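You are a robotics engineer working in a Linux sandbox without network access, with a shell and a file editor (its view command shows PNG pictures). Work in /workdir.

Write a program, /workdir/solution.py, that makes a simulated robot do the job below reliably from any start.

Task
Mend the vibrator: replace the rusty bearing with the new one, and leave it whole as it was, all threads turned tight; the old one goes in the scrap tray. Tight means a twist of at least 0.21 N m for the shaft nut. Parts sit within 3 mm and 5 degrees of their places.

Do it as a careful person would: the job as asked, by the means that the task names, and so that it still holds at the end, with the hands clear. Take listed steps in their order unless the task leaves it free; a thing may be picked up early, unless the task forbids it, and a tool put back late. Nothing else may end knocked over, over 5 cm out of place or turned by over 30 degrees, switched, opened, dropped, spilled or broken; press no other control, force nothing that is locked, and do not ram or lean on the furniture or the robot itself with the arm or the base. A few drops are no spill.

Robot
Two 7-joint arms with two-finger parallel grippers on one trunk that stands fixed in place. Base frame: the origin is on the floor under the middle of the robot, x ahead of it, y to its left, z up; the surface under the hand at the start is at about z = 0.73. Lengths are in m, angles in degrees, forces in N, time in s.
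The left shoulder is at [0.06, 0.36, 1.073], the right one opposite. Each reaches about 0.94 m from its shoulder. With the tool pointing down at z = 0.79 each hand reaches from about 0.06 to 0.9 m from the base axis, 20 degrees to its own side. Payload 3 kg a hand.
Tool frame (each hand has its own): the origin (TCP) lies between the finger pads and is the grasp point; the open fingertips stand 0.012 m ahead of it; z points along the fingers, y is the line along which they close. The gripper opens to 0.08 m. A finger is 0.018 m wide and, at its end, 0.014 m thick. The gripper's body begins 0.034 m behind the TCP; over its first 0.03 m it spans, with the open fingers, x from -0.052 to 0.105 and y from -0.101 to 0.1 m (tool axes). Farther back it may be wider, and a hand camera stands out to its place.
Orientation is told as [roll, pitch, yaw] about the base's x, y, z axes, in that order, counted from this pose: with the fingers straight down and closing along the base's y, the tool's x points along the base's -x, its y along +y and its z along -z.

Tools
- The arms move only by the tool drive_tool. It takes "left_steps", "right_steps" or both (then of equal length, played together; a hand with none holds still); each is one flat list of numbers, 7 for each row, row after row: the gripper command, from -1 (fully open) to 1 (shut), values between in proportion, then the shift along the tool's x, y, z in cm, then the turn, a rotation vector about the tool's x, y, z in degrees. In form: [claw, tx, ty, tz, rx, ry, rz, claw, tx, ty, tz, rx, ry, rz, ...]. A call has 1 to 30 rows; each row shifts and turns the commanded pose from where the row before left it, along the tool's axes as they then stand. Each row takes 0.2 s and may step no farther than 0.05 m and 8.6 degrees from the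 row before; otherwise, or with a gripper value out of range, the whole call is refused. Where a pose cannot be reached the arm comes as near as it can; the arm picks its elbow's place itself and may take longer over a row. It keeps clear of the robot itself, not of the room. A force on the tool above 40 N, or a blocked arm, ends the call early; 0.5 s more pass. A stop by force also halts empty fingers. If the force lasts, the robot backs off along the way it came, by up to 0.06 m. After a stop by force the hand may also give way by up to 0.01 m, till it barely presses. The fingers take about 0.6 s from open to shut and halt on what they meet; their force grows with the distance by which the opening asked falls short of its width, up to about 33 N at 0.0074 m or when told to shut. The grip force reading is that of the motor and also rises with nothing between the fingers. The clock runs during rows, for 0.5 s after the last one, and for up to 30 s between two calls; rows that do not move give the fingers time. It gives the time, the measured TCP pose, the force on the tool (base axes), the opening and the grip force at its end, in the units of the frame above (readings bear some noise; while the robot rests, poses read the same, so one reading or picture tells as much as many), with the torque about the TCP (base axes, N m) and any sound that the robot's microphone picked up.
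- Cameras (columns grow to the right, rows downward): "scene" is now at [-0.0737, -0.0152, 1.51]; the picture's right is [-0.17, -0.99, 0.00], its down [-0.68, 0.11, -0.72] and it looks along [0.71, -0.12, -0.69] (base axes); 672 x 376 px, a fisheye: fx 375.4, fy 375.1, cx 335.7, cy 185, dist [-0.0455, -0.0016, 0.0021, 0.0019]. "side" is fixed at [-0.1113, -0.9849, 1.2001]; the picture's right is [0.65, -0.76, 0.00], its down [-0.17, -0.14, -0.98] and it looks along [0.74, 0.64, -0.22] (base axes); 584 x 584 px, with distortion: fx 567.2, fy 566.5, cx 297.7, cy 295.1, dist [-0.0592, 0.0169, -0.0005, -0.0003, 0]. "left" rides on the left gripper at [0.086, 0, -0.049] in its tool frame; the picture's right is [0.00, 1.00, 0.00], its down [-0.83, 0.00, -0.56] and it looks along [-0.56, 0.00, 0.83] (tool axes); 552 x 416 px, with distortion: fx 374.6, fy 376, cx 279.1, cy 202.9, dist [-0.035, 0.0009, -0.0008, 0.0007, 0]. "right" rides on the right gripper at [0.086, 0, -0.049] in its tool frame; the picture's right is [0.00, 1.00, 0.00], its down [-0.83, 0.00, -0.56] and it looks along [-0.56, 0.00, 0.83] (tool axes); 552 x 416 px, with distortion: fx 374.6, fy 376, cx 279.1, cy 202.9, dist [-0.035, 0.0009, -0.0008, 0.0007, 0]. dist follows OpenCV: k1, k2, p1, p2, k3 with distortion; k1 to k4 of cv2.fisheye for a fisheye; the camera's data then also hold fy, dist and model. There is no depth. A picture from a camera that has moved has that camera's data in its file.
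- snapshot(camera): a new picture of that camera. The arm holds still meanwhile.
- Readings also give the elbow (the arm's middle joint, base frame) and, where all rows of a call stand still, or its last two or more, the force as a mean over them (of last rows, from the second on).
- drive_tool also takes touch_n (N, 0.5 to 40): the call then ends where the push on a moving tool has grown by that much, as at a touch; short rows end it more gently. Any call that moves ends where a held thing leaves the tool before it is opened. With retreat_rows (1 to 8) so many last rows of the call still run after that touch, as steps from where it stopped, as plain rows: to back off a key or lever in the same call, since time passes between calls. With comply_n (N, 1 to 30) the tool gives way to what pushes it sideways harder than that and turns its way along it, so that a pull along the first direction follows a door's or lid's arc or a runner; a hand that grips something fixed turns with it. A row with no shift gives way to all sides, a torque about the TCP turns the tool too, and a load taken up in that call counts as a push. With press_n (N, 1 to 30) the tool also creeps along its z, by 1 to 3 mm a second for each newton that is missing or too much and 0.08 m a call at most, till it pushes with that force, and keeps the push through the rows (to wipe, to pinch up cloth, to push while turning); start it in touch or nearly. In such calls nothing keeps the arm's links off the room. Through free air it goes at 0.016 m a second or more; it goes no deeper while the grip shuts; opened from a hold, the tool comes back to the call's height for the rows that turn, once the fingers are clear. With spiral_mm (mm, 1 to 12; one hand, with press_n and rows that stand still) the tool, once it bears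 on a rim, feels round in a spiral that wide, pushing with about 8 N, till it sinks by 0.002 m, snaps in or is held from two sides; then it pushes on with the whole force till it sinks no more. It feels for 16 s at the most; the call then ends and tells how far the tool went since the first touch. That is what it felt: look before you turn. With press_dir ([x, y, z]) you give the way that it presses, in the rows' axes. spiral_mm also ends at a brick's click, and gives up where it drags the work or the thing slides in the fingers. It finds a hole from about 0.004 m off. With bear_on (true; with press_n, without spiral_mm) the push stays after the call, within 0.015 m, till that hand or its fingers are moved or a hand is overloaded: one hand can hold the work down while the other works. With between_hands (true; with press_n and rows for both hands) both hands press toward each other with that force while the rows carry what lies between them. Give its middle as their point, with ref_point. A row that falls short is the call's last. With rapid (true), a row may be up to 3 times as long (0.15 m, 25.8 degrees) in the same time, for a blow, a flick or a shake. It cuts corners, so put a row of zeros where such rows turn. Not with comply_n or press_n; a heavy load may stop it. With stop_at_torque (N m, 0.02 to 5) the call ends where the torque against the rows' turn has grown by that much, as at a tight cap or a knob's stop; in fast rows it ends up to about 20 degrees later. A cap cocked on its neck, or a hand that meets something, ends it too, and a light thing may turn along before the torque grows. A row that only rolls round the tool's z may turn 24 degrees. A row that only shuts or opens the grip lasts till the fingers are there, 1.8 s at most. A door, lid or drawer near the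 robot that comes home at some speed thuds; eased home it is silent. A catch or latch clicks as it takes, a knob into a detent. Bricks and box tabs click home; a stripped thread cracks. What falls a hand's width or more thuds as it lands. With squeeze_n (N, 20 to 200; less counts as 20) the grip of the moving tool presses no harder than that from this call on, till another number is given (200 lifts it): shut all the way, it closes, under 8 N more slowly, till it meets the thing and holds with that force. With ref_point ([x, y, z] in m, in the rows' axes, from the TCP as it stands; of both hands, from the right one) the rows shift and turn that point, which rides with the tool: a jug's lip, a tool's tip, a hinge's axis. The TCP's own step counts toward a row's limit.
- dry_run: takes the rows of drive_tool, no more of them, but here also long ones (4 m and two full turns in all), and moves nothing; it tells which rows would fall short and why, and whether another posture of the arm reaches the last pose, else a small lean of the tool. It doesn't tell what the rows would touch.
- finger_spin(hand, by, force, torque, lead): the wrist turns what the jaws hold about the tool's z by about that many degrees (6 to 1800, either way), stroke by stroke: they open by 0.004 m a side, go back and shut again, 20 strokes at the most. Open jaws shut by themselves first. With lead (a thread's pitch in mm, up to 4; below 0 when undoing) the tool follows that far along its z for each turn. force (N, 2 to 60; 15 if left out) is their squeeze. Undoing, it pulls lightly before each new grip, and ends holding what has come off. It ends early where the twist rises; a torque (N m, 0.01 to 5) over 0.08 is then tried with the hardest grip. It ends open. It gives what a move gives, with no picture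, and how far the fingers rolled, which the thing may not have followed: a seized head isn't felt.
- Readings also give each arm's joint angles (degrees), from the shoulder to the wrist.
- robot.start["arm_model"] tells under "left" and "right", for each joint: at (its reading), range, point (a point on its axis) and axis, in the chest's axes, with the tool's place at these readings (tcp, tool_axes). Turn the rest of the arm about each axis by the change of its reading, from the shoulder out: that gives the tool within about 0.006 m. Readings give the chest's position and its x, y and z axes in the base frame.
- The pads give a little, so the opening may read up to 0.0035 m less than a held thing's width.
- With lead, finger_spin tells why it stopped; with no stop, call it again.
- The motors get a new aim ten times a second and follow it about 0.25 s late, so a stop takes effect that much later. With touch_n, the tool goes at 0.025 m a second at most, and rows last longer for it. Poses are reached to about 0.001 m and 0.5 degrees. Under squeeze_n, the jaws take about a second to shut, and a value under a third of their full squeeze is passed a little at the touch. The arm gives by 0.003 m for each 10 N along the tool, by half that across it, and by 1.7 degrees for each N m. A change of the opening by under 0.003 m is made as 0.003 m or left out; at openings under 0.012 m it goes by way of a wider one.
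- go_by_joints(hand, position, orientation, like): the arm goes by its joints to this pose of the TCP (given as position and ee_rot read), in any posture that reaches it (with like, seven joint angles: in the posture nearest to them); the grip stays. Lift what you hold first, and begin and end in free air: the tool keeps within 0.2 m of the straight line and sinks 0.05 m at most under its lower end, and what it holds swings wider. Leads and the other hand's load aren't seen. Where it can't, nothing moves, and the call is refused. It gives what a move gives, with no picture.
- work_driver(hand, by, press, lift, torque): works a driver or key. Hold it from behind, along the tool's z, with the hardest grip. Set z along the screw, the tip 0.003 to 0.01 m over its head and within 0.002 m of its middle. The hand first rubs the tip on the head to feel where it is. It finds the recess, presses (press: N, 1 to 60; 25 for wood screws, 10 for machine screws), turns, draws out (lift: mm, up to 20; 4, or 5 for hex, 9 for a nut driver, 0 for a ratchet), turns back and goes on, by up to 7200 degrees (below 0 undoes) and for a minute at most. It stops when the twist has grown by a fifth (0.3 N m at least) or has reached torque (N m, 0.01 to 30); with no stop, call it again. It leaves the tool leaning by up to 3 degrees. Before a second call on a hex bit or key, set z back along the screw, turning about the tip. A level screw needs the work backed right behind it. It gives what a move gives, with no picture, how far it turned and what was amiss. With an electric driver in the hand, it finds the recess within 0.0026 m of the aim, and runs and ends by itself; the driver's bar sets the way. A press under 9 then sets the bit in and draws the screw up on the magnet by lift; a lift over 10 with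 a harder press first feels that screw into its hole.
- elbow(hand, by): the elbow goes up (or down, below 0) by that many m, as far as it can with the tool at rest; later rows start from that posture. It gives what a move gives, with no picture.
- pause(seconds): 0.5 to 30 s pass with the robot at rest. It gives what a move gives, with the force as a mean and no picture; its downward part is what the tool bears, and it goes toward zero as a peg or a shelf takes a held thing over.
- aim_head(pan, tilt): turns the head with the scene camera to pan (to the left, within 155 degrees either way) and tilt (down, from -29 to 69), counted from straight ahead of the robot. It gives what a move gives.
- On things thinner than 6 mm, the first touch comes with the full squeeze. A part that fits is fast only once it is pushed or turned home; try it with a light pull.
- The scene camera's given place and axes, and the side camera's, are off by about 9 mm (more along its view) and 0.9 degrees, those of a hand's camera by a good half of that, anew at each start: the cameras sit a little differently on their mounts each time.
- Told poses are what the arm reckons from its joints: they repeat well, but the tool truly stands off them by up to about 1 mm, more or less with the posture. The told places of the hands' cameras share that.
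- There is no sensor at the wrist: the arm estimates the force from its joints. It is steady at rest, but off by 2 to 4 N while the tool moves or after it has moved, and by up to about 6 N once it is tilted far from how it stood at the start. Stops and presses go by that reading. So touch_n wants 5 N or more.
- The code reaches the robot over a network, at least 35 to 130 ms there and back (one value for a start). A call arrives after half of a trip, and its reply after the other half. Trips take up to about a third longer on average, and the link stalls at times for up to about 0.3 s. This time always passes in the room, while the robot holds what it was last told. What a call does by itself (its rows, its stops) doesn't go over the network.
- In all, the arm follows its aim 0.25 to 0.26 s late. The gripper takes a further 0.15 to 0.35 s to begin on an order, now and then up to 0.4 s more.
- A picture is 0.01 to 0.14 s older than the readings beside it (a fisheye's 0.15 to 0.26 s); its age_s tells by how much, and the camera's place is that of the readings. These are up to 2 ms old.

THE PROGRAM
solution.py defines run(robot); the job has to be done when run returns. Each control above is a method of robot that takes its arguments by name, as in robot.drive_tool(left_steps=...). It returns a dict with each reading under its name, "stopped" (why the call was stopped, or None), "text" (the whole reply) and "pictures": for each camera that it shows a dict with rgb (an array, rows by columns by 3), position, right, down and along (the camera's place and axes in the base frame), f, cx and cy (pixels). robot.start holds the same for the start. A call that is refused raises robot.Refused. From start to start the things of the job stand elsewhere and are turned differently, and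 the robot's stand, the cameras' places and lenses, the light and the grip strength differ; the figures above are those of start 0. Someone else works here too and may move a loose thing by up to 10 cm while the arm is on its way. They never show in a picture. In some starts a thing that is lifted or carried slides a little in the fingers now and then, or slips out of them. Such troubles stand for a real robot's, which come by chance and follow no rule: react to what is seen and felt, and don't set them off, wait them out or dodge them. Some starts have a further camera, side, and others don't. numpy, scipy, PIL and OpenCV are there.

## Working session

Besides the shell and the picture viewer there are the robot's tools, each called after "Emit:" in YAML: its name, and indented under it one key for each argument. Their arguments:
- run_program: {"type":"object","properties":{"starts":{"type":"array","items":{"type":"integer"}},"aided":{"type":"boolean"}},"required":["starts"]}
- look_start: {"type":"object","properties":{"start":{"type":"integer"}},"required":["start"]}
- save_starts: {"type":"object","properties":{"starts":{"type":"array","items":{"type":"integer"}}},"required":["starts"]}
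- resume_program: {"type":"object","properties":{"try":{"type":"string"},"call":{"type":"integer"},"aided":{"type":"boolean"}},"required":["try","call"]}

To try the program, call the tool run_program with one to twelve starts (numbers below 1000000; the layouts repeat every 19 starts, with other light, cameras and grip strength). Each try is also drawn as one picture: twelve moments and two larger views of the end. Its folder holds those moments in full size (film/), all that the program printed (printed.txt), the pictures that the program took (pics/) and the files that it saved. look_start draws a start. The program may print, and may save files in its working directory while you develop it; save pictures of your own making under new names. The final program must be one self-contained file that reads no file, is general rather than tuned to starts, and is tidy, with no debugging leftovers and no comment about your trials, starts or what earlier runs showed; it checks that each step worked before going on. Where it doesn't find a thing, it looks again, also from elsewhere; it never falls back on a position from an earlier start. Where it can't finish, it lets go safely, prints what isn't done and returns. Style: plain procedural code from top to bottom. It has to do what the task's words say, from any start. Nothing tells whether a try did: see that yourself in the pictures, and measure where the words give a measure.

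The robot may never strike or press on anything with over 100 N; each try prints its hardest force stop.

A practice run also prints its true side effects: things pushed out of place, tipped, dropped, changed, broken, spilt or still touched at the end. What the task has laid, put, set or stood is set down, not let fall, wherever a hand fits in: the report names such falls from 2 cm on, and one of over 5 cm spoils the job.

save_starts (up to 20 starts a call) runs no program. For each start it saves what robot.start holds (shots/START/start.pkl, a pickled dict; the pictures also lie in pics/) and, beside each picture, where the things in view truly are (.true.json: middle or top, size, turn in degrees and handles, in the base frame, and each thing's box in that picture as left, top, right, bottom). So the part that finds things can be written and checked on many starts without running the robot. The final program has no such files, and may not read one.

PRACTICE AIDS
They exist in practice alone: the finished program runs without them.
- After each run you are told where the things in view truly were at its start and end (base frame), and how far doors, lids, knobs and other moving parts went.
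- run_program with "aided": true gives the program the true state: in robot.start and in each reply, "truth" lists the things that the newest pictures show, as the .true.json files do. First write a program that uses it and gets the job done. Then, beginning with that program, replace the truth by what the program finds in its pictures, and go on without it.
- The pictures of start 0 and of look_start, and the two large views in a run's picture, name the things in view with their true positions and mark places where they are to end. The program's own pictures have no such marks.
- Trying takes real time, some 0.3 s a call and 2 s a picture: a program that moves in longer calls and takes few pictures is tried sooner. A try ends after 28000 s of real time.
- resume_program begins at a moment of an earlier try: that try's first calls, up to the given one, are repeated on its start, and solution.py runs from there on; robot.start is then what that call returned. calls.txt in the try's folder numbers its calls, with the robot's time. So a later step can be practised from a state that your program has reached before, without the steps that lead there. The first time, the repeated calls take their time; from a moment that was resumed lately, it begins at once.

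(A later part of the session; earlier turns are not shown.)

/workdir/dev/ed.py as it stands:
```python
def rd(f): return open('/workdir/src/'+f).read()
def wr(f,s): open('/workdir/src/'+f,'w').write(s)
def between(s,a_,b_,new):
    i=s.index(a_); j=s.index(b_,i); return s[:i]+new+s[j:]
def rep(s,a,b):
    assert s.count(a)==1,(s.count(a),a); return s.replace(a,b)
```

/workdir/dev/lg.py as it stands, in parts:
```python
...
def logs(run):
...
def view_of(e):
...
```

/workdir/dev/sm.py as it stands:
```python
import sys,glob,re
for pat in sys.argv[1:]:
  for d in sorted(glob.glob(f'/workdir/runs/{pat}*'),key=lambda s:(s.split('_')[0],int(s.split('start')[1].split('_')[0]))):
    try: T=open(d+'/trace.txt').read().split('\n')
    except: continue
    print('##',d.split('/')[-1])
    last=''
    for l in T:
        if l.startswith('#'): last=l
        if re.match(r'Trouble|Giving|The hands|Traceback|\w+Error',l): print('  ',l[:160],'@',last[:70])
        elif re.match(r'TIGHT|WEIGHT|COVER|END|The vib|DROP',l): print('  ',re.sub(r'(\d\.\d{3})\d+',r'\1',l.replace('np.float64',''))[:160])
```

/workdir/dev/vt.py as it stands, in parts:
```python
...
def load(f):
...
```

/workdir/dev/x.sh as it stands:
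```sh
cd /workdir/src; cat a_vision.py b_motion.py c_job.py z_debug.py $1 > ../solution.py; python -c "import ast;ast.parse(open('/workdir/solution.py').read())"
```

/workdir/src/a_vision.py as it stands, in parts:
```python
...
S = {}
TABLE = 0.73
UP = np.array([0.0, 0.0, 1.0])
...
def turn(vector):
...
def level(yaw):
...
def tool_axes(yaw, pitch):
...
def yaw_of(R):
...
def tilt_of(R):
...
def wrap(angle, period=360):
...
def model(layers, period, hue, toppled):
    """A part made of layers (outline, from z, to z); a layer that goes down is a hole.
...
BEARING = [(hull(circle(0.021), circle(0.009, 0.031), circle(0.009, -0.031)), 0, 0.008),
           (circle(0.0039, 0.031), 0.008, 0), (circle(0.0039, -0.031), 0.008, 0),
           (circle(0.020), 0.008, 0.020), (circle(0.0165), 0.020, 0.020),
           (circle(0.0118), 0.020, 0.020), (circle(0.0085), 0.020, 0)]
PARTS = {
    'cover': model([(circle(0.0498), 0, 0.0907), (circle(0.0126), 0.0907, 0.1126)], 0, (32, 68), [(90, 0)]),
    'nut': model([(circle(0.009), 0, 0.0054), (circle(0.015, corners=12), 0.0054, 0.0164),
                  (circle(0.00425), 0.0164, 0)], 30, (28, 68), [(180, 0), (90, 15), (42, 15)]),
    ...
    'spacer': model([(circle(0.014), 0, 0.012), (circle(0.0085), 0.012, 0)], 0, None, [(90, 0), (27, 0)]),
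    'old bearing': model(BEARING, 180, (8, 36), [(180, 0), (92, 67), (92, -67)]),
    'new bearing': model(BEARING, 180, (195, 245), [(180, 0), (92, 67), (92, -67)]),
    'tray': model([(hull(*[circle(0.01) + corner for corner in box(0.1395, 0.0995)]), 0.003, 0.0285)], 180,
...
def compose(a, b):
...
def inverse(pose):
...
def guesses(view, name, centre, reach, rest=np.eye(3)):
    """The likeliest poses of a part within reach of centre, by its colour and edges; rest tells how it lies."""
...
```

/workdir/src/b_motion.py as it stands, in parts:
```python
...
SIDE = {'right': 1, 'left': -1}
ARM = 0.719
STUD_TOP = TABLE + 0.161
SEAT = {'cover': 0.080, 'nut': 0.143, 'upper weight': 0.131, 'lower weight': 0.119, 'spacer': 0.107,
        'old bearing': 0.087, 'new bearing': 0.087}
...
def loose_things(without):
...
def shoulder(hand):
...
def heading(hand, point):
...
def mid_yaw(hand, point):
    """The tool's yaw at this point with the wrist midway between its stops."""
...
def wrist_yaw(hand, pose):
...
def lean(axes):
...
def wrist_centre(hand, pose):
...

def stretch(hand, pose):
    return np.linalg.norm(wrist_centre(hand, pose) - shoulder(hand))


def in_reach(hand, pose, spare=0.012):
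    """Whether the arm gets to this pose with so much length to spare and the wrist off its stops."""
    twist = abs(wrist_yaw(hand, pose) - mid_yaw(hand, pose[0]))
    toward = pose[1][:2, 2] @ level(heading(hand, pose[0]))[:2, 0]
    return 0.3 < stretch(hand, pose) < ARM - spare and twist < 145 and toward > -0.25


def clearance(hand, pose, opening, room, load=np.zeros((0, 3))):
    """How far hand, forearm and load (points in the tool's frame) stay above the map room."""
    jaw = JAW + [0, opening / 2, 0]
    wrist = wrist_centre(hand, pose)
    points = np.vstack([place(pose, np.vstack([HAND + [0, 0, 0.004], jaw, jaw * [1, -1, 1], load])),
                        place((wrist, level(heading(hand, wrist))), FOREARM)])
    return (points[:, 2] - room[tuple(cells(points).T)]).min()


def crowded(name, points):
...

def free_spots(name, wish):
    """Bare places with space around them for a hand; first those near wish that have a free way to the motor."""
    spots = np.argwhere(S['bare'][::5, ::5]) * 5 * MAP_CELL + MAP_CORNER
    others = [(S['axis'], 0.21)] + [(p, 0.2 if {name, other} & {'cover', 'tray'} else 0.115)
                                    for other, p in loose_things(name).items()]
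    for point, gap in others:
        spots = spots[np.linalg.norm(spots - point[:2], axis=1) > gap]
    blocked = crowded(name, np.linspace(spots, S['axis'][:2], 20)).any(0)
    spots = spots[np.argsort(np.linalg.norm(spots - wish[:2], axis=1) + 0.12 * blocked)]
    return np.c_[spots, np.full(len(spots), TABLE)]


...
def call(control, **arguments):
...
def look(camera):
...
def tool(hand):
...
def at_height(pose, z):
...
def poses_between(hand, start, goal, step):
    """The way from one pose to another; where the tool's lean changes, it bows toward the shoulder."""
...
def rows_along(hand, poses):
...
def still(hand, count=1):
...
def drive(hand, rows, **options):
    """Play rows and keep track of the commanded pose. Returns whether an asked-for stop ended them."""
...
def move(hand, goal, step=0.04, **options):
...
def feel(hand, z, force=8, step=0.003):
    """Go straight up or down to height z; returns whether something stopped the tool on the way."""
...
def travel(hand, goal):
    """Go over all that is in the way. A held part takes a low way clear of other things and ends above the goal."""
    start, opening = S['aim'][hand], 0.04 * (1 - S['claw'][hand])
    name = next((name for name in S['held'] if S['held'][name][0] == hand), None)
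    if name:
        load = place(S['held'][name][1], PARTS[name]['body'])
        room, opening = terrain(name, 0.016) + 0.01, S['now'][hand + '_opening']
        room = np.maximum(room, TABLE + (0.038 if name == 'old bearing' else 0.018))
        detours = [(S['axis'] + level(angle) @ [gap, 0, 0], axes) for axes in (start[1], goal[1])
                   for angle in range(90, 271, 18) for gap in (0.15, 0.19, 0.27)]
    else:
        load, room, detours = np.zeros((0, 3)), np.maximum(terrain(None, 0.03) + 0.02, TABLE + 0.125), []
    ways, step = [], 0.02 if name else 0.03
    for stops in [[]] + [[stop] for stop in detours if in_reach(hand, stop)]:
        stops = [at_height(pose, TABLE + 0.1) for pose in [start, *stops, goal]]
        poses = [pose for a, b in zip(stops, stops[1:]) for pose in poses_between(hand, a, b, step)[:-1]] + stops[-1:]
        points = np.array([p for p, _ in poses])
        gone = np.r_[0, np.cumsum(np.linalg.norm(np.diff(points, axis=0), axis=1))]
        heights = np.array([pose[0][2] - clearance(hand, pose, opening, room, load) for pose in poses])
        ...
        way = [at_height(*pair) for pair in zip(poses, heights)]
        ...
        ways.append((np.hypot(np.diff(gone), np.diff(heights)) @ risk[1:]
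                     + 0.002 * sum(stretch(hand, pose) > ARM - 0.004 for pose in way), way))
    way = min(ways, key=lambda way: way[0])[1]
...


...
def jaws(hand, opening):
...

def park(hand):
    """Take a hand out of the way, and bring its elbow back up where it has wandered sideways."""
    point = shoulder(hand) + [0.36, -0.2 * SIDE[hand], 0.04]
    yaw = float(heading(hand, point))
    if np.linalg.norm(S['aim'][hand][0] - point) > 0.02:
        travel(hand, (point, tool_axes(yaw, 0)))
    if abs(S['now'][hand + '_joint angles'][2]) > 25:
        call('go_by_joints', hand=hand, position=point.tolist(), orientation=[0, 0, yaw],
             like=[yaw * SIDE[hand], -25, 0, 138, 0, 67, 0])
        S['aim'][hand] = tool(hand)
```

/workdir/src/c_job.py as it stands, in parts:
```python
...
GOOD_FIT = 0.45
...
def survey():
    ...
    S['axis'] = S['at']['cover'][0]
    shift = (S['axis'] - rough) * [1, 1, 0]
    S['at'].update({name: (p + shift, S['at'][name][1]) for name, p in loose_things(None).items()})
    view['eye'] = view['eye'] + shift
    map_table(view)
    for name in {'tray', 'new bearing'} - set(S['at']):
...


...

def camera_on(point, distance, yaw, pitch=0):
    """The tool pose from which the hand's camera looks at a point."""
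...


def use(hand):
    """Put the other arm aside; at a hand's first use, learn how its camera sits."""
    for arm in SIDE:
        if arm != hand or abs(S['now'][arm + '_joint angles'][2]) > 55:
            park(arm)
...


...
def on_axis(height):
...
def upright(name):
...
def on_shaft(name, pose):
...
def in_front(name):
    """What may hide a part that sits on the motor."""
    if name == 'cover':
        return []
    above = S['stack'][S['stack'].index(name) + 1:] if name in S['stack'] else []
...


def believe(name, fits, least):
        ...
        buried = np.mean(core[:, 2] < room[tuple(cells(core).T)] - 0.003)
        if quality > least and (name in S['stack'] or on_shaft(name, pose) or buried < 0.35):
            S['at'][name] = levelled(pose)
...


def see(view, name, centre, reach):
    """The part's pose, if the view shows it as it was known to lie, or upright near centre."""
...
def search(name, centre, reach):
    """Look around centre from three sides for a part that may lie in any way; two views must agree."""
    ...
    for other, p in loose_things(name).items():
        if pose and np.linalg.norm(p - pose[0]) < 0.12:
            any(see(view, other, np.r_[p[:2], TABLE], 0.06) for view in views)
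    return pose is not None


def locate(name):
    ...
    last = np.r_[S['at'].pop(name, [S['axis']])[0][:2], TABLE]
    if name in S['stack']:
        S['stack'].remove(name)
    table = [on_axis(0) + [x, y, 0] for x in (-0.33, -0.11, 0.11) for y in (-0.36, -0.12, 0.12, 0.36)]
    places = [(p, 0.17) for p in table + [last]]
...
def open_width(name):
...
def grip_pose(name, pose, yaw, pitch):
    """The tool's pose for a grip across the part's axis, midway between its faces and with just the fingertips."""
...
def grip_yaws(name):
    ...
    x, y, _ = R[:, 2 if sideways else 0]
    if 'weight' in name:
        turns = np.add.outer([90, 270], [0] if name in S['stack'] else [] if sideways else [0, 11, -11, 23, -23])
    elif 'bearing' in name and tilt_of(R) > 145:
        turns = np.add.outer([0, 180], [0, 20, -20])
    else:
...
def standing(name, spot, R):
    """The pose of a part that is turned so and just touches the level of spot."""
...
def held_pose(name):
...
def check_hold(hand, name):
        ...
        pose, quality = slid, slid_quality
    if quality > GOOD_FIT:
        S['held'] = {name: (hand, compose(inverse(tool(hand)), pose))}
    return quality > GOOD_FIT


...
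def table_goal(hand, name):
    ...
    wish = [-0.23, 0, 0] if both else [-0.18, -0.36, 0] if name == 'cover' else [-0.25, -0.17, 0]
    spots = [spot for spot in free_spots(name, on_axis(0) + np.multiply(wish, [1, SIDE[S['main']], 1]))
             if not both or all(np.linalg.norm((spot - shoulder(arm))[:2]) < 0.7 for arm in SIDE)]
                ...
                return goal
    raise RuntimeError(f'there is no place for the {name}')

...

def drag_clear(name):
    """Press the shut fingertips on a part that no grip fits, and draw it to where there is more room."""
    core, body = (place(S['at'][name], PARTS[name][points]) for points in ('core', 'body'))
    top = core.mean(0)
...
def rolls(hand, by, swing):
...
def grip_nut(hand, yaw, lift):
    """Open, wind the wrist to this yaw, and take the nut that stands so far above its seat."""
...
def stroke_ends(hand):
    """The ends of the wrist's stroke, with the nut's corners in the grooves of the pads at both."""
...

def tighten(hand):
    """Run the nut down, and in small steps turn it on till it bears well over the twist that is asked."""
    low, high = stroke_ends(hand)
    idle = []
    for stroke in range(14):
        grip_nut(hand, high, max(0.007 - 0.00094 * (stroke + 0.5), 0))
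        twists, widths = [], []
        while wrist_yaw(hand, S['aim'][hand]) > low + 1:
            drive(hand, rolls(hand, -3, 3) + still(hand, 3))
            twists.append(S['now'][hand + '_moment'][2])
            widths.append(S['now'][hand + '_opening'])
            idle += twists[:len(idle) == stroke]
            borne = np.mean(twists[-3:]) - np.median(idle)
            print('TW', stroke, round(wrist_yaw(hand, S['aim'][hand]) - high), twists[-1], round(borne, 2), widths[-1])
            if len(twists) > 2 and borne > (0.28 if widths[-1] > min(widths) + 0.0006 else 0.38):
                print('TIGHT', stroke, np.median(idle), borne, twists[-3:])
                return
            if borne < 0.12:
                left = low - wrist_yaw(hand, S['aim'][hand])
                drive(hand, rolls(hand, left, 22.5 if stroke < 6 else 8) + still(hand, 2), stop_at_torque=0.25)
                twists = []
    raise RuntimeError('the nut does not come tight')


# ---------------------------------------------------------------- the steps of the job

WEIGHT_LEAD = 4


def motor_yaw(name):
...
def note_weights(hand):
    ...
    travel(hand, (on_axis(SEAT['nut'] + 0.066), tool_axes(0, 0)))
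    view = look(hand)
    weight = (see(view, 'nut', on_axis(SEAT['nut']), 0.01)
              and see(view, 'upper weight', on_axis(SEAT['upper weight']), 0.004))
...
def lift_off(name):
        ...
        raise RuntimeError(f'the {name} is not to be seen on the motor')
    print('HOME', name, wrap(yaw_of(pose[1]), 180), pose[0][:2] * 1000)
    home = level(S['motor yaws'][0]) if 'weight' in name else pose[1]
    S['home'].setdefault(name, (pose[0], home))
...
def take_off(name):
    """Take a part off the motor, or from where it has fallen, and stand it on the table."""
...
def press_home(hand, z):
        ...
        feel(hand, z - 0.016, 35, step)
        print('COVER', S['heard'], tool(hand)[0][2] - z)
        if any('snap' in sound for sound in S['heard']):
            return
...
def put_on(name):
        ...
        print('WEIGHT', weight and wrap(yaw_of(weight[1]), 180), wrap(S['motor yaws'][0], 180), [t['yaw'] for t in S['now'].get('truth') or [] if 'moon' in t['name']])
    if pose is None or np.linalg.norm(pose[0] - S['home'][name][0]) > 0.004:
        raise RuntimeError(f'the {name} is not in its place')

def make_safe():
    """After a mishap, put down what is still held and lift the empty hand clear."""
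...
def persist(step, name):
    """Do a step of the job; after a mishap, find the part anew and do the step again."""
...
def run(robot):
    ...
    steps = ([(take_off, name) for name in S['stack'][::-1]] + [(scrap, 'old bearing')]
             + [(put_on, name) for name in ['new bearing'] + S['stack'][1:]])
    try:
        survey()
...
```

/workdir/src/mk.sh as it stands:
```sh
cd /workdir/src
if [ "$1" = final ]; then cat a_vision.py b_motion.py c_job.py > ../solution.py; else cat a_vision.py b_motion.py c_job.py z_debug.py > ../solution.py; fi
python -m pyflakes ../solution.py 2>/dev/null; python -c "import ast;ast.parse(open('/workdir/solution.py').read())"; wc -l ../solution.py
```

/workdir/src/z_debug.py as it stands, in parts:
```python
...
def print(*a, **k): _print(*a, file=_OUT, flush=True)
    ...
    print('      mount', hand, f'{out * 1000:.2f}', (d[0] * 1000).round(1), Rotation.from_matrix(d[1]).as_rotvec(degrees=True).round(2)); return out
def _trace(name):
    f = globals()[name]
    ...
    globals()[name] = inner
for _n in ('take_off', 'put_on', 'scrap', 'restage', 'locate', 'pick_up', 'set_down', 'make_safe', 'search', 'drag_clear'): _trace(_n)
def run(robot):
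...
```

```bash
cd /workdir && cp src/a_vision.py dev/a_v4.py && cp src/b_motion.py dev/b_v3.py && cp src/c_job.py dev/c_v3.py && cat > /tmp/e.py <<'E'
exec(open('/workdir/dev/ed.py').read())
s=rd('b_motion.py')
s=rep(s,"ARM = 0.719\n","UPPER_ARM, LOWER_ARM = 0.3265, 0.3925\n")
s=between(s,"def stretch(hand, pose):","def clearance(",'''def in_reach(hand, pose, spare=0.012):
    """Whether the arm gets to this pose with so much length to spare, and without a flip or stop of the wrist."""
    wrist = wrist_centre(hand, pose)
    x, y, z = wrist - shoulder(hand)
    stretch = np.linalg.norm([x, y, z])
    if not 0.3 < stretch < UPPER_ARM + LOWER_ARM - spare:
        return False
    slope = np.arccos((stretch ** 2 + LOWER_ARM ** 2 - UPPER_ARM ** 2) / (2 * stretch * LOWER_ARM))
    forearm = level(heading(hand, wrist)) @ turn([0, np.degrees(slope - np.arcsin(z / stretch)) + 12, 0])
    _, aside, above = pose[1][:, 2] @ forearm
    twist = abs(wrist_yaw(hand, pose) - mid_yaw(hand, pose[0]))
    outward = pose[1][:2, 2] @ level(heading(hand, pose[0]))[:2, 0]
    return abs(aside) - 0.7 * above > 0.15 and twist < 145 and outward > -0.25


''')
s=rep(s,"""        detours = [(S['axis'] + level(angle) @ [gap, 0, 0], axes) for axes in (start[1], goal[1])
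                   for angle in range(90, 271, 18) for gap in (0.15, 0.19, 0.27)]
""","""        aside = [level(-45 * SIDE[hand]) @ start[1]] if lean(start[1]) > 10 else []
        detours = [(S['axis'] + level(angle) @ [gap, 0, 0], axes) for axes in (start[1], goal[1], *aside)
                   for angle in range(90, 271, 18) for gap in (0.15, 0.19, 0.27)]
""")
s=rep(s,"0.002 * sum(stretch(hand, pose) > ARM - 0.004 for pose in way), way))","0.002 * sum(not in_reach(hand, pose, 0.004) for pose in way), way))")
s=s[:s.index("def park(hand):")]+'''def park(hand):
    """Take a hand out of the way; an arm that has wound itself up goes there by its joints."""
    point = shoulder(hand) + [0.36, -0.2 * SIDE[hand], 0.04]
    yaw = float(heading(hand, point))

    def parked():
        return np.linalg.norm(tool(hand)[0] - point) < 0.02

    if not parked() and not wound_up(hand, 55):
        try:
            travel(hand, (point, tool_axes(yaw, 0)))
        except RuntimeError as mishap:
            print(f'Trouble on the way aside: {mishap}.')
    if not parked() or wound_up(hand, 25):
        drive(hand, rows_along(hand, poses_between(hand, tool(hand), at_height(tool(hand), point[2]), 0.04)))
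        call('go_by_joints', hand=hand, position=point.tolist(), orientation=[0, 0, yaw],
             like=[yaw * SIDE[hand], -25, 0, 138, 0, 67, 0])
        S['aim'][hand] = tool(hand)
'''
s=rep(s,"def park(hand):",'''def wound_up(hand, limit):
    """Whether the elbow has wandered sideways by more than limit, or the wrist has flipped."""
    joints = S['now'][hand + '_joint angles']
    return abs(joints[2]) > limit or abs(joints[4]) > 135 or joints[5] < 0


def park(hand):''')
wr('b_motion.py',s)

s=rd('c_job.py')
s=rep(s,"if arm != hand or abs(S['now'][arm + '_joint angles'][2]) > 55:","if arm != hand or wound_up(arm, 55):")
s=rep(s,"""    shift = (S['axis'] - rough) * [1, 1, 0]
    S['at'].update({name: (p + shift, S['at'][name][1]) for name, p in loose_things(None).items()})
    view['eye'] = view['eye'] + shift
""","""    shift = S['head error'] = (S['axis'] - rough) * [1, 1, 0]
    S['at'].update({name: (p + shift, S['at'][name][1]) for name, p in loose_things(None).items()})
    view['eye'] = view['eye'] + shift
""")
s=rep(s,"def camera_on(point",'''def glance():
    """See with the head whether someone has moved one of the things that are tall enough to meet the hand."""
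    view = look('scene')
    view['eye'] = view['eye'] + S['head error']
    for name, p in loose_things(None).items():
        if name in ('cover', 'tray') and upright(name):
            for pose, score in guesses(view, name, p, 0.12)[:1]:
                if score > 0.5 and np.linalg.norm(pose[0] - p) > 0.025:
                    S['at'][name] = pose


def camera_on(point''')
s=rep(s,"""        if pose and np.linalg.norm(p - pose[0]) < 0.12:
            any(see(view, other, np.r_[p[:2], TABLE], 0.06) for view in views)""","""        if pose and np.linalg.norm(p - pose[0]) < 0.27:
            any(see(view, other, np.r_[p[:2], TABLE], 0.11) for view in views)""")
s=rep(s,"if quality > least and (name in S['stack'] or on_shaft(name, pose) or buried < 0.35):","if quality > least and (name in S['stack'] + ['cover'] or on_shaft(name, pose) or buried < 0.35):")
s=rep(s,"""    if quality > GOOD_FIT:
        S['held'] = {name: (hand, compose(inverse(tool(hand)), pose))}
    return quality > GOOD_FIT
""","""    if quality < (0.33 if name == 'nut' else GOOD_FIT):
        return False
    S['held'] = {name: (hand, compose(inverse(tool(hand)), pose))}
    return True
""")
s=between(s,"def tighten(hand):","# ---------------------------------------------------------------- the steps",'''def tighten(hand):
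    """Run the nut down, then turn it on in small steps till it bears well over the twist that is asked.

    The twist that the arm tells is noisy, so a moderate one counts only if the nut's corners
    begin to ride out of the grooves of the pads.
    """
    low, high = stroke_ends(hand)
    idle, seated = [], np.inf
    for stroke in range(14):
        grip_nut(hand, high, max(0.007 - 0.00094 * (stroke + 0.5), 0))
        twists, gaps = [], []
        while wrist_yaw(hand, S['aim'][hand]) > low + 1:
            drive(hand, rolls(hand, -3, 3) + still(hand, 3))
            twists.append(S['now'][hand + '_moment'][2])
            idle += twists[:len(idle) == stroke]
            seated = min(seated, S['now'][hand + '_opening'])
            gaps.append(S['now'][hand + '_opening'] - seated)
            borne = np.mean(twists[-3:]) - np.median(idle)
            riding = min(gaps) < 0.0003 and gaps[-1] > min(gaps) + 0.00035
            if len(twists) > 2 and borne > (0.22 if riding else 0.55):
                return
            if borne < 0.1:
                left = low - wrist_yaw(hand, S['aim'][hand])
                drive(hand, rolls(hand, left, 22.5 if stroke < 6 else 8) + still(hand, 2), stop_at_torque=0.25)
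                twists, gaps = [], []
    raise RuntimeError('the nut does not come tight')


''')
s=rep(s,"WEIGHT_LEAD = 4\n","""# The weights have play on the shaft and the nut drags them along, so they are set this far ahead.
WEIGHT_LEAD = 4
""")
s=rep(s,"    print('HOME', name, wrap(yaw_of(pose[1]), 180), pose[0][:2] * 1000)\n","")
s=rep(s,"        print('COVER', S['heard'], tool(hand)[0][2] - z)\n","")
s=rep(s,"""    if name in S['stack']:
        take_off(name)
    for _ in range(10):""","""    while name in S['stack']:
        persist(take_off, S['stack'][-1])
    for _ in range(10):""")
s=between(s,"""    if 'weight' in name:
        p, R = S['home'][name]
        lead""","    if name == 'cover':\n        press_home","""    if 'weight' in name:
        ahead = held_pose(name)[0] + UP * 0.0005, level(WEIGHT_LEAD) @ S['home'][name][1]
        move(hand, compose(ahead, inverse(S['held'][name][1])))
""")
s=between(s,"    view = look(hand)\n    pose = see(view, name, S['home']","    if pose is None or np.linalg.norm(pose[0] - S['home']","    pose = see(look(hand), name, S['home'][name][0], 0.01)\n")
s=rep(s,"def make_safe():",'''def weights_turned():
    """By how much each of the weights is turned from how it sat at the start."""
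    hand = use(S['main'])
    for yaw in (150, 120, 60):
        travel(hand, (on_axis(SEAT['nut'] + 0.066), tool_axes(yaw * SIDE[hand], 0)))
        view = look(hand)
        poses = [see(view, name, S['home'][name][0], 0.004) for name in ('upper weight', 'lower weight')]
        if all(poses):
            return np.array([wrap(yaw_of(R) - S['motor yaws'][0]) for _, R in poses])
    raise RuntimeError('the weights are not to be seen')


def true_up(top):
    """Check the weights once this part is on, and fit them anew if one is out of line."""
    for _ in range(3):
        turned = weights_turned()
        if np.all(np.abs(turned - (0 if top == 'nut' else WEIGHT_LEAD)) < (5 if top == 'nut' else 3.5)):
            return
        for name in S['stack'][S['stack'].index('lower weight'):]:
            persist(put_on, name)
    print('The weights may be a little out of line.')


def make_safe():''')
s=rep(s,"""                    drag_clear(name)
            return step(name)""","""                    drag_clear(name)
            glance()
            return step(name)""")
s=rep(s,"""             + [(put_on, name) for name in ['new bearing'] + S['stack'][1:]])
""","""             + [(put_on, name) for name in ('new bearing', 'spacer', 'lower weight', 'upper weight')]
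             + [(true_up, 'upper weight'), (put_on, 'nut'), (true_up, 'nut'), (put_on, 'cover')])
""")
wr('c_job.py',s)

s=rd('a_vision.py')
s=rep(s,"0, (32, 68), [(90, 0)]),","0, (32, 68),\n                   [(90, 0), (150, 0)]),")
s=rep(s,"""    'old bearing': model(BEARING, 180, (8, 36), [(180, 0), (92, 67), (92, -67)]),
    'new bearing': model(BEARING, 180, (195, 245), [(180, 0), (92, 67), (92, -67)]),""","""    'old bearing': model(BEARING, 180, (8, 36), [(180, 0), (158, 0), (92, 67), (92, -67)]),
    'new bearing': model(BEARING, 180, (195, 245), [(180, 0), (158, 0), (92, 67), (92, -67)]),""")
wr('a_vision.py',s)

s=rd('z_debug.py')
s=rep(s,"def _trace(name):",'''_tighten, _weights_turned, _press_home, _glance = tighten, weights_turned, press_home, glance
def tighten(hand):
    _tighten(hand); print('TIGHT', S['now'][hand + '_opening'], S['now'][hand + '_moment'][2], S['now'][hand + '_gripper_force'])
def weights_turned():
    out = _weights_turned(); print('WEIGHT', out.round(1), [t['yaw'] for t in S['now'].get('truth') or [] if 'moon' in t['name']]); return out
def press_home(hand, z):
    _press_home(hand, z); print('COVER', S['heard'])
def glance():
    before = dict(S['at']); _glance()
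    for k in before:
        if before[k] is not S['at'][k]: print('MOVED', k, before[k][0].round(3), S['at'][k][0].round(3))
def _trace(name):''')
s=rep(s,"'search', 'drag_clear')","'search', 'drag_clear', 'true_up')")
wr('z_debug.py',s)
E
python /tmp/e.py && sed -i 's/TIGHT|WEIGHT|COVER|/TIGHT|WEIGHT|MOVED|COVER|/' dev/sm.py && grep -n "stretch\|ARM\b" src/*.py && sh src/mk.sh
```

```text
src/b_motion.py:6:UPPER_ARM, LOWER_ARM = 0.3265, 0.3925
src/b_motion.py:65:FOREARM = block((-0.2, 0.05), (-0.05, 0.05), (-0.075, -0.07))
src/b_motion.py:102:    stretch = np.linalg.norm([x, y, z])
src/b_motion.py:103:    if not 0.3 < stretch < UPPER_ARM + LOWER_ARM - spare:
src/b_motion.py:105:    slope = np.arccos((stretch ** 2 + LOWER_ARM ** 2 - UPPER_ARM ** 2) / (2 * stretch * LOWER_ARM))
src/b_motion.py:106:    forearm = level(heading(hand, wrist)) @ turn([0, np.degrees(slope - np.arcsin(z / stretch)) + 12, 0])
src/b_motion.py:118:                        place((wrist, level(heading(hand, wrist))), FOREARM)])
1616 ../solution.py
```

```bash
cd /workdir && cat > /tmp/t.py <<'E'
exec(open('/workdir/dev/lg.py').read())
exec(open('/workdir/src/b_motion.py').read()); exec(open('/workdir/src/c_job.py').read())
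import re
for run in ['024_start%d'%k for k in (126,128,116,119,131,132)]:
    L=logs(run); e=[e for e in L.values() if e['camera']=='scene'][-1]; v0=view_of(e)
    st=pickle.load(open(f'/workdir/runs/{run}/state.pkl','rb')); S['white'].update(st['white'])
    rough=guesses(v0,'cover',np.array([.7,0,.81]),.55)[0][0][0]; sh=(st['axis']-rough)*[1,1,0]; out=[]
    for f in sorted(glob.glob(f'/workdir/runs/{run}/film/*.png'))[3:11]:
        t=int(re.search(r'_(\d+)s',os.path.basename(f))[1]); at=[x for x in L.values() if x['now']['time_s']<t][-1]['at']
        rgb=np.array(Image.open(f).convert('RGB'))
        if rgb.shape!=v0['rgb'].shape: rgb=cv2.resize(rgb,v0['rgb'].shape[1::-1],interpolation=cv2.INTER_AREA)
        v=dict(v0,rgb=rgb,image=rgb.astype(np.float32),eye=v0['eye']+sh); o=f'{t}s'
        for nm in ('cover','tray'):
            g=guesses(v,nm,at[nm][0],.12)
            o+=f" {nm[0]}{np.linalg.norm(g[0][0][0]-at[nm][0])*1000:.0f}/{g[0][1]:.2f}" if g else ' -'
        out.append(o)
    print(run,' | '.join(out))
E
python /tmp/t.py
```

```text
024_start126 92s c2/0.58 t37/0.55 | 122s c2/0.58 t37/0.55 | 180s c12/0.20 t37/0.59 | 230s c5/0.68 t37/0.56 | 324s c2/0.70 t48/0.54 | 410s c76/0.69 t96/0.25 | 518s c76/0.69 t33/0.55 | 731s c76/0.66 t33/0.55
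024_start128 107s c9/0.64 t33/0.62 | 138s c9/0.61 t33/0.62 | 198s c9/0.63 t33/0.62 | 252s c6/0.65 t33/0.62 | 354s c9/0.58 t62/0.22 | 445s c9/0.63 t33/0.61 | 627s c9/0.65 t33/0.64 | 744s c6/0.63 t33/0.61
024_start116 84s c6/0.59 t26/0.58 | 113s c6/0.54 t25/0.58 | 165s c7/0.63 t25/0.58 | 206s c7/0.65 t25/0.62 | 295s c7/0.63 t25/0.60 | 365s c7/0.65 t18/0.57 | 454s c7/0.63 t25/0.57 | 629s c7/0.63 t25/0.58
024_start119 97s c16/0.64 t22/0.56 | 140s c16/0.63 t22/0.56 | 175s c16/0.64 t22/0.56 | 245s c16/0.63 t22/0.56 | 304s c16/0.64 t22/0.56 | 434s c16/0.64 t26/0.56 | 628s c16/0.63 t26/0.55 | 700s c16/0.63 t26/0.55
024_start131 100s c26/0.65 t96/0.32 | 145s c26/0.65 t49/0.36 | 208s c26/0.72 t48/0.53 | 287s c26/0.66 t40/0.49 | 411s c26/0.67 - | 585s c26/0.57 t33/0.20 | 690s c26/0.68 t56/0.55 | 813s c26/0.65 t89/0.33
024_start132 92s c2/0.69 t22/0.61 | 116s c2/0.68 t22/0.63 | 150s c2/0.68 t22/0.61 | 197s c2/0.68 t22/0.62 | 252s c2/0.69 t26/0.49 | 319s c2/0.66 t4/0.47 | 401s c2/0.70 t19/0.54 | 527s c2/0.69 t22/0.62
```

```bash
cd /workdir && sed -i 's/np.linalg.norm(pose\[0\] - p) > 0.025:/np.linalg.norm(pose[0] - p) > 0.03:/' src/c_job.py && sh src/mk.sh
```

```text
1616 ../solution.py
```

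Emit:
run_program:
  starts: [126,128,131,119,150,133,134,135,136,137,140,141]
  aided: true

```text
start 126: the program ran to its end; ended at 617 s after 363 calls; force stops 0; side effects: none; picture: runs/027_start126/film.png
truly, at the start (base frame, m): new bearing middle [0.619, 0.14, 0.74], turned -24.0 degrees; weight cover middle [0.73, 0.0, 0.867], turned -90.0 degrees; scrap tray top [0.903, 0.248, 0.734], turned -109.0 degrees
truly, at the end (base frame, m): new bearing middle [0.73, 0.0, 0.827], turned -90.0 degrees; half-moon weight middle [0.719, -0.001, 0.855], turned -86.0 degrees; half-moon weight middle [0.428, -0.059, 0.736], turned -90.0 degrees; shaft nut middle [0.5, -0.159, 0.738], turned -172.0 degrees; weight cover middle [0.542, -0.359, 0.786], turned -87.0 degrees; rusty bearing middle [0.886, 0.246, 0.744], turned -95.0 degrees; scrap tray top [0.903, 0.248, 0.734], turned -109.0 degrees

start 128: the program ran to its end; ended at 678 s after 359 calls; force stops 0; side effects: none; picture: runs/027_start128/film.png
truly, at the start (base frame, m): new bearing middle [0.626, 0.087, 0.74], turned -18.0 degrees; weight cover middle [0.73, -0.15, 0.867], turned -90.0 degrees; scrap tray top [0.78, 0.067, 0.734], turned -89.0 degrees; scrap tray middle [0.78, 0.067, 0.745], turned -89.0 degrees
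truly, at the end (base frame, m): new bearing middle [0.73, -0.15, 0.827], turned -90.0 degrees; weight cover middle [0.73, -0.15, 0.867], turned -90.0 degrees; rusty bearing middle [0.776, 0.05, 0.744], turned -52.0 degrees; scrap tray top [0.78, 0.067, 0.734], turned -89.0 degrees

start 131: the program ran to its end; ended at 687 s after 353 calls; force stops 0; side effects: none; picture: runs/027_start131/film.png
truly, at the start (base frame, m): new bearing middle [0.549, 0.228, 0.74], turned 84.0 degrees; weight cover middle [0.68, 0.1, 0.867], turned -90.0 degrees; scrap tray top [0.94, 0.226, 0.734], turned -87.0 degrees
truly, at the end (base frame, m): new bearing middle [0.681, 0.1, 0.827], turned 90.0 degrees; weight cover middle [0.68, 0.1, 0.867], turned -90.0 degrees; rusty bearing middle [0.915, 0.23, 0.744], turned -80.0 degrees; scrap tray top [0.94, 0.226, 0.734], turned -87.0 degrees

start 119: the program ran to its end; ended at 191 s after 100 calls; force stops 0; side effects: vb weight2 is still touched; picture: runs/027_start119/film.png
truly, at the start (base frame, m): new bearing middle [0.58, -0.026, 0.74], turned 153.0 degrees; weight cover middle [0.68, -0.2, 0.867], turned -90.0 degrees; scrap tray top [0.765, 0.101, 0.734], turned -102.0 degrees
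truly, at the end (base frame, m): new bearing middle [0.58, -0.026, 0.74], turned 153.0 degrees; spacer collar middle [0.68, -0.2, 0.843], turned -90.0 degrees; half-moon weight middle [0.668, -0.2, 0.855], turned -90.0 degrees; half-moon weight middle [0.668, -0.199, 0.906], turned -90.0 degrees; shaft nut middle [0.54, -0.36, 0.738], turned -177.0 degrees; weight cover middle [0.502, -0.562, 0.786], turned -90.0 degrees; rusty bearing middle [0.68, -0.2, 0.827], turned -90.0 degrees; scrap tray top [0.765, 0.101, 0.734], turned -102.0 degrees; scrap tray middle [0.765, 0.101, 0.745], turned -102.0 degrees

start 150: the program ran to its end; ended at 664 s after 348 calls; force stops 0; side effects: none; picture: runs/027_start150/film.png
truly, at the start (base frame, m): new bearing middle [0.549, 0.228, 0.74], turned 84.0 degrees; weight cover middle [0.68, 0.1, 0.867], turned -90.0 degrees; scrap tray top [0.941, 0.226, 0.734], turned -87.0 degrees; leaflet middle [0.879, -0.208, 0.863], turned -74.0 degrees
truly, at the end (base frame, m): new bearing middle [0.681, 0.1, 0.827], turned 90.0 degrees; weight cover middle [0.68, 0.1, 0.867], turned -90.0 degrees; rusty bearing middle [0.914, 0.231, 0.744], turned -80.0 degrees; scrap tray top [0.941, 0.226, 0.734], turned -87.0 degrees

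start 133: the program ran to its end; ended at 671 s after 365 calls; force stops 0; side effects: none; picture: runs/027_start133/film.png
truly, at the start (base frame, m): new bearing middle [0.436, -0.072, 0.74], turned -19.0 degrees; weight cover middle [0.73, -0.15, 0.867], turned -90.0 degrees; scrap tray top [0.778, 0.143, 0.734], turned -102.0 degrees
truly, at the end (base frame, m): new bearing middle [0.731, -0.149, 0.827], turned -90.0 degrees; half-moon weight middle [0.719, -0.149, 0.855], turned -93.0 degrees; weight cover middle [0.73, -0.15, 0.867], turned -89.0 degrees; rusty bearing middle [0.773, 0.139, 0.744], turned -52.0 degrees; scrap tray top [0.778, 0.143, 0.734], turned -102.0 degrees

start 134: the program ran to its end; ended at 820 s after 408 calls; force stops 0; side effects: none; picture: runs/027_start134/film.png
truly, at the start (base frame, m): new bearing middle [0.78, 0.12, 0.74], turned 162.0 degrees; weight cover middle [0.73, 0.0, 0.867], turned -90.0 degrees; scrap tray top [0.753, 0.285, 0.734], turned -86.0 degrees
truly, at the end (base frame, m): new bearing middle [0.73, 0.001, 0.827], turned -90.0 degrees; spacer collar middle [0.73, 0.0, 0.843], turned -78.0 degrees; half-moon weight middle [0.719, 0.001, 0.855], turned -91.0 degrees; half-moon weight middle [0.719, 0.0, 0.867], turned -92.0 degrees; shaft nut middle [0.73, 0.0, 0.881], turned -124.0 degrees; weight cover middle [0.73, 0.0, 0.867], turned -89.0 degrees; rusty bearing middle [0.747, 0.278, 0.744], turned -36.0 degrees; scrap tray top [0.753, 0.285, 0.734], turned -86.0 degrees

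start 135: the program ran to its end; ended at 882 s after 436 calls; force stops 0; side effects: none; picture: runs/027_start135/film.png
truly, at the start (base frame, m): new bearing middle [0.627, 0.071, 0.74], turned 32.0 degrees; weight cover middle [0.78, -0.1, 0.867], turned -90.0 degrees; scrap tray top [0.827, 0.173, 0.734], turned -60.0 degrees
truly, at the end (base frame, m): new bearing middle [0.78, -0.1, 0.827], turned 90.0 degrees; weight cover middle [0.78, -0.1, 0.867], turned -89.0 degrees; rusty bearing middle [0.82, 0.177, 0.744], turned -104.0 degrees; scrap tray top [0.827, 0.173, 0.734], turned -60.0 degrees

start 136: the program ran to its end; ended at 796 s after 430 calls; force stops 0; side effects: none; picture: runs/027_start136/film.png
truly, at the start (base frame, m): new bearing middle [0.567, 0.204, 0.74], turned -171.0 degrees; weight cover middle [0.68, -0.05, 0.867], turned -90.0 degrees; scrap tray top [0.725, 0.236, 0.734], turned -51.0 degrees; scrap tray middle [0.725, 0.236, 0.745], turned -51.0 degrees
truly, at the end (base frame, m): new bearing middle [0.68, -0.049, 0.827], turned -90.0 degrees; weight cover middle [0.68, -0.05, 0.867], turned -89.0 degrees; rusty bearing middle [0.741, 0.212, 0.744], turned -97.0 degrees; scrap tray top [0.725, 0.236, 0.734], turned -51.0 degrees

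start 137: the program ran to its end; ended at 802 s after 417 calls; force stops 0; side effects: none; picture: runs/027_start137/film.png
truly, at the start (base frame, m): new bearing middle [0.586, 0.316, 0.74], turned 173.0 degrees; weight cover middle [0.68, 0.0, 0.867], turned -90.0 degrees; scrap tray top [0.922, 0.176, 0.734], turned -68.0 degrees
truly, at the end (base frame, m): new bearing middle [0.681, 0.0, 0.827], turned 90.0 degrees; shaft nut middle [0.68, 0.0, 0.881], turned 145.0 degrees; weight cover middle [0.68, 0.0, 0.867], turned -90.0 degrees; rusty bearing middle [0.906, 0.175, 0.744], turned -94.0 degrees; scrap tray top [0.922, 0.176, 0.734], turned -68.0 degrees

start 140: the program ran to its end; ended at 657 s after 357 calls; force stops 0; side effects: none; picture: runs/027_start140/film.png
truly, at the start (base frame, m): new bearing middle [0.594, -0.046, 0.74], turned 163.0 degrees; weight cover middle [0.78, -0.1, 0.867], turned -90.0 degrees; scrap tray top [0.726, 0.136, 0.734], turned -43.0 degrees
truly, at the end (base frame, m): new bearing middle [0.78, -0.101, 0.827], turned 90.0 degrees; weight cover middle [0.78, -0.1, 0.867], turned -89.0 degrees; rusty bearing middle [0.735, 0.136, 0.744], turned -90.0 degrees; scrap tray top [0.726, 0.136, 0.734], turned -43.0 degrees

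start 141: the program ran to its end; ended at 694 s after 362 calls; force stops 0; side effects: none; picture: runs/027_start141/film.png
truly, at the start (base frame, m): new bearing middle [0.528, 0.04, 0.74], turned 17.0 degrees; weight cover middle [0.68, -0.1, 0.867], turned -90.0 degrees; scrap tray top [0.842, 0.034, 0.734], turned -70.0 degrees; leaflet middle [0.911, -0.333, 0.863], turned -95.0 degrees
truly, at the end (base frame, m): new bearing middle [0.681, -0.1, 0.827], turned 90.0 degrees; weight cover middle [0.68, -0.1, 0.867], turned -90.0 degrees; rusty bearing middle [0.836, 0.036, 0.744], turned -86.0 degrees; scrap tray top [0.842, 0.034, 0.734], turned -70.0 degrees
```

```bash
cd /workdir; python dev/sm.py 027 | grep -v "COVER\|^   END" | cut -c1-190; python dev/dm.py 027 | grep -v '^##\|END\|The vib\|!' | cut -c1-200; python dev/wy.py 027 | sed -e 's/(Mz[^)]*)//g'; grep -h "heard" runs/027*/trace.txt | sed -e 's/.*heard//' | sort | uniq -c
```

```text
## 027_start119
   Trouble with the upper weight: there is no place for the upper weight. @ #100 [191] follow<move<feel<<genexpr> r n=9 {'touch_n': 12} p [0.6684,
   Trouble with the upper weight: there is no place for the upper weight. @ #100 [191] follow<move<feel<<genexpr> r n=9 {'touch_n': 12} p [0.6684,
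   Trouble with the upper weight: there is no place for the upper weight. @ #100 [191] follow<move<feel<<genexpr> r n=9 {'touch_n': 12} p [0.6684,
   Trouble with the upper weight: there is no place for the upper weight. @ #100 [191] follow<move<feel<<genexpr> r n=9 {'touch_n': 12} p [0.6684,
   Trouble with the upper weight: there is no place for the upper weight. @ #100 [191] follow<move<feel<<genexpr> r n=9 {'touch_n': 12} p [0.6684,
   Trouble with the upper weight: there is no place for the upper weight. @ #100 [191] follow<move<feel<<genexpr> r n=9 {'touch_n': 12} p [0.6684,
   Trouble with the upper weight: there is no place for the upper weight. @ #100 [191] follow<move<feel<<genexpr> r n=9 {'touch_n': 12} p [0.6684,
   Trouble with the upper weight: there is no place for the upper weight. @ #100 [191] follow<move<feel<<genexpr> r n=9 {'touch_n': 12} p [0.6684,
   Giving up: the upper weight gives too much trouble. Not done: take off the upper weight, take off the lower weight, take off the spacer, take off the old bearin @ #100 [191] follow<move<f
   The hands could not be taken clear: there is no place for the upper weight. @ #100 [191] follow<move<feel<<genexpr> r n=9 {'touch_n': 12} p [0.6684,
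## 027_start126
   Giving up: the upper weight cannot be taken as the motor needs it. Not done: put on the upper weight, true up the upper weight, put on the nut, true up the nut, @ #361 [609] look<set_down
## 027_start128
   WEIGHT [3.4 3.7] [-86.0, -86.0]
   TIGHT 0.027 0.26 31.8
   WEIGHT [-2.2 -1.9] [-92.0, -92.0]
   The vibrator is mended.
## 027_start131
   WEIGHT [4.3 4.4] [-86.0, -86.0]
   TIGHT 0.027 0.23 42.6
   WEIGHT [-4. -4.] [-94.0, -94.0]
   The vibrator is mended.
## 027_start133
   WEIGHT [3.1 3.6] [-86.0, -87.0]
   TIGHT 0.027 0.4 43.3
   WEIGHT [-3.8 -3.4] [-93.0, -94.0]
   The vibrator is mended.
## 027_start134
   Trouble with the new bearing: stopped in row 13 (right hand): the held thing left the tool. @ #206 [388] follow<travel<thread_on<put_on r n=19  p [0.6352, 0.0309, 0
   Trouble with the spacer: the fingers missed the spacer. @ #236 [452] jaws<close_on<pick_up<put_on r n=2  p [0.3792, -0.1794, 0.7
   WEIGHT [3.3 3.8] [-86.0, -86.0]
   TIGHT 0.028 0.38 39.1
   WEIGHT [-1.8 -1.2] [-91.0, -92.0]
   The vibrator is mended.
## 027_start135
   Trouble with the spacer: stopped in row 27 (right hand): the held thing left the tool. @ #129 [243] follow<travel<set_down<take_off r n=27  p [0.4605, -0.2803,
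   Trouble with the old bearing: stopped in row 7 (right hand): the held thing left the tool. @ #176 [369] follow<move<feel<<genexpr> r n=18 {'touch_n': 12} p [0.7795
   Trouble with the old bearing: stopped in row 3 (left hand): the held thing left the tool. @ #212 [453] follow<travel<scrap<persist l n=30  p [0.447, -0.22, 0.7905
   WEIGHT [3.2 3.5] [-86.0, -87.0]
   TIGHT 0.027 0.33 44.0
   WEIGHT [-3.4 -3.1] [-93.0, -93.0]
   The vibrator is mended.
## 027_start136
   Trouble with the lower weight: stopped in row 10 (right hand): the held thing left the tool. @ #238 [431] follow<travel<thread_on<put_on r n=16  p [0.6139, -0.1354, 
   Trouble with the upper weight: stopped in row 7 (right hand): the held thing left the tool. @ #270 [485] follow<travel<thread_on<put_on r n=20  p [0.5033, 0.0253, 0
   Trouble with the upper weight: the fingers missed the upper weight. @ #286 [514] jaws<close_on<pick_up<put_on r n=2  p [0.4783, -0.0136, 0.7
   WEIGHT [3.3 0.7] [-89.0, -86.0]
   TIGHT 0.028 0.44 41.1
   WEIGHT [-1.9 -4.5] [-95.0, -92.0]
   The vibrator is mended.
## 027_start137
   Trouble with the old bearing: stopped in row 14 (right hand): the held thing left the tool. @ #150 [279] follow<travel<set_down<take_off r n=20  p [0.4467, 0.0433, 
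   Trouble with the upper weight: stopped in row 5 (right hand): the held thing left the tool. @ #274 [516] follow<travel<thread_on<put_on r n=24  p [0.4675, 0.0285, 0
   WEIGHT [3.7 4. ] [-86.0, -86.0]
   TIGHT 0.027 0.39 33.7
   WEIGHT [-1.5 -1.5] [-91.0, -91.0]
   The vibrator is mended.
## 027_start140
   WEIGHT [3.1 3.8] [-86.0, -86.0]
   TIGHT 0.027 0.25 32.4
   WEIGHT [-1.3 -0.8] [-91.0, -91.0]
   The vibrator is mended.
## 027_start141
   WEIGHT [3.8 3.9] [-86.0, -86.0]
   TIGHT 0.027 0.55 44.9
   WEIGHT [-2.6 -2.6] [-93.0, -93.0]
   The vibrator is mended.
## 027_start150
   WEIGHT [4.2 4.5] [-86.0, -86.0]
   TIGHT 0.027 0.43 41.3
   WEIGHT [-2.  -1.7] [-92.0, -92.0]
   The vibrator is mended.
   #206 SLIP new bearing:  | T [0.598, 0.044, 0.74] -92.0 0 | F [598.2, 43.2, 730.8] yaw 87.5 tilt 0.6 q0.75/0.62 s1 r2
   #129 SLIP spacer: stopp | T [0.465, -0.276, 0.736] -83.0 0 | F [464.8, -275.9, 729.8] yaw -0.5 tilt 0.3 q0.82/0.48 s1 r1
   #176 SLIP old bearing:  | T [0.779, -0.1, 0.827] -90.0 0 | F [779.4, -99.6, 817.1] yaw 89.9 tilt 0.3 q0.72/0.34 s1 r1
   #212 SLIP old bearing:  | T [0.422, -0.241, 0.74] -89.0 0 | F [422.8, -240.7, 729.5] yaw 91.3 tilt 0.3 q0.79/0.63 s1 r8
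   #238 SLIP lower weight: | T [0.597, -0.177, 0.736] -90.0 0 | F [609.4, -176.6, 730.1] yaw -179.4 tilt 0.5 q0.77/0.35 s1 r2
   #270 SLIP upper weight: | T [0.478, -0.015, 0.736] -92.0 0 | F [490.2, -14.5, 730.4] yaw 178.6 tilt 0.2 q0.80/0.37 s1 r1
   #150 SLIP old bearing:  | T [0.479, 0.045, 0.74] -91.0 0 | F [478.6, 44.9, 729.8] yaw 88.5 tilt 0.5 q0.85/0.67 s1 r7
   #274 SLIP upper weight: | T [0.438, -0.013, 0.736] -89.0 0 | F [449.8, -12.4, 729.9] yaw -179.1 tilt 0.8 q0.82/0.39 s1 r4
027_start119 
027_start126 |  L-86 |
027_start128 |  L-86 |  L-86 U-86 |  L-92 U-92 |
027_start131 |  L-86 |  U-86 |  L-94 U-94 |
027_start133 |  L-86 |  L-86 U-87 |  L-93 U-94 |
027_start134 |  L-86 |  L-86 U-86 |  L-91 U-92 |
027_start135 |  L-86 |  L-86 U-87 |  L-93 U-93 |
027_start136 | |  L-89 | | |  L-89 U-86 |  L-95 U-92 |
027_start137 |  L-86 | |  L-86 U-86 |  L-91 U-91 |
027_start140 |  L-86 |  L-86 U-86 |  L-91 U-91 |
027_start141 |  L-86 |  L-86 U-86 |  L-93 U-93 | 
027_start150 |  L-86 |  L-86 U-86 |  L-92 U-92 |
     12 : pop
     10 : snap
```

```bash
cd /workdir && cat > /tmp/e.py <<'E'
exec(open('/workdir/dev/ed.py').read())
s=rd('b_motion.py')
s=rep(s,"    return abs(aside) - 0.7 * above > 0.15 and twist < 145 and outward > -0.25","    return (lean(pose[1]) < 10 or abs(aside) - 0.7 * above > 0.15) and twist < 145 and outward > -0.25")
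s=rep(s,"def free_spots(name, wish):","def free_spots(name, wish, space):")
s=rep(s,"axis=1) > gap]","axis=1) > gap * space]")
wr('b_motion.py',s)
s=rd('c_job.py')
s=between(s,"    spots = [spot for spot in free_spots(name","    raise RuntimeError(f'there is no place","""    wish = on_axis(0) + np.multiply(wish, [1, SIDE[S['main']], 1])
    by = wrap(yaw_of(S['home'][name][1]) - yaw_of(R), period) if period > 90 and tilt_of(R) < 35 else 0
    for by, space in product((by, by - np.sign(by) * period, by / 2, 0, 45, -45, 90, -90, 135, -135, 180), (1, 0.75)):
        spots = [spot for spot in free_spots(name, wish, space)
                 if not both or all(np.linalg.norm((spot - shoulder(arm))[:2]) < 0.7 for arm in SIDE)]
        for spot in spots[:80]:
            goal = compose(standing(name, spot, level(by) @ R), inverse(held))
            if in_reach(hand, goal, 0.03) and clearance(hand, goal, open_width(name), room) > -0.0025:
                return goal
""")
s=rep(s,"(5 if top == 'nut' else 3.5)","(5 if top == 'nut' else 2.5)")
wr('c_job.py',s)
E
python /tmp/e.py; cat > dev/e9.py <<'E'

_unscrew, _tighten2 = unscrew, tighten
def _profile(hand, label):
    low, high = stroke_ends(hand)
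    grip_nut(hand, low + 60, 0); out = []
    for k in range(30):
        drive(hand, rolls(hand, 2.5, 3) + still(hand, 3)); out.append((S['now'][hand + '_moment'][2], S['now'][hand + '_opening']))
    print('PROFILE', label, S['now'][hand + '_gripper_force'], [round(float(a), 2) for a, _ in out], [round(b * 1e4) - 272 for _, b in out])
    S['at']['nut'] = S['at']['nut'][0], level(low + 135)
def unscrew(hand):
    _profile(hand, 'built'); _unscrew(hand)
def tighten(hand):
    _tighten2(hand); jaws(hand, open_width('nut'))
    move(hand, at_height(S['aim'][hand], STUD_TOP + 0.04)); pose = see(look(hand), 'nut', S['home']['nut'][0], 0.01)
    feel(hand, grip_pose('nut', pose, 0, 0)[0][2] + 0.001)
    _profile(hand, 'mine'); jaws(hand, 0.06); move(hand, at_height(S['aim'][hand], STUD_TOP + 0.04)); raise LookupError('enough')
E
sh dev/x.sh /workdir/dev/e9.py
```

```text
(no output)
```

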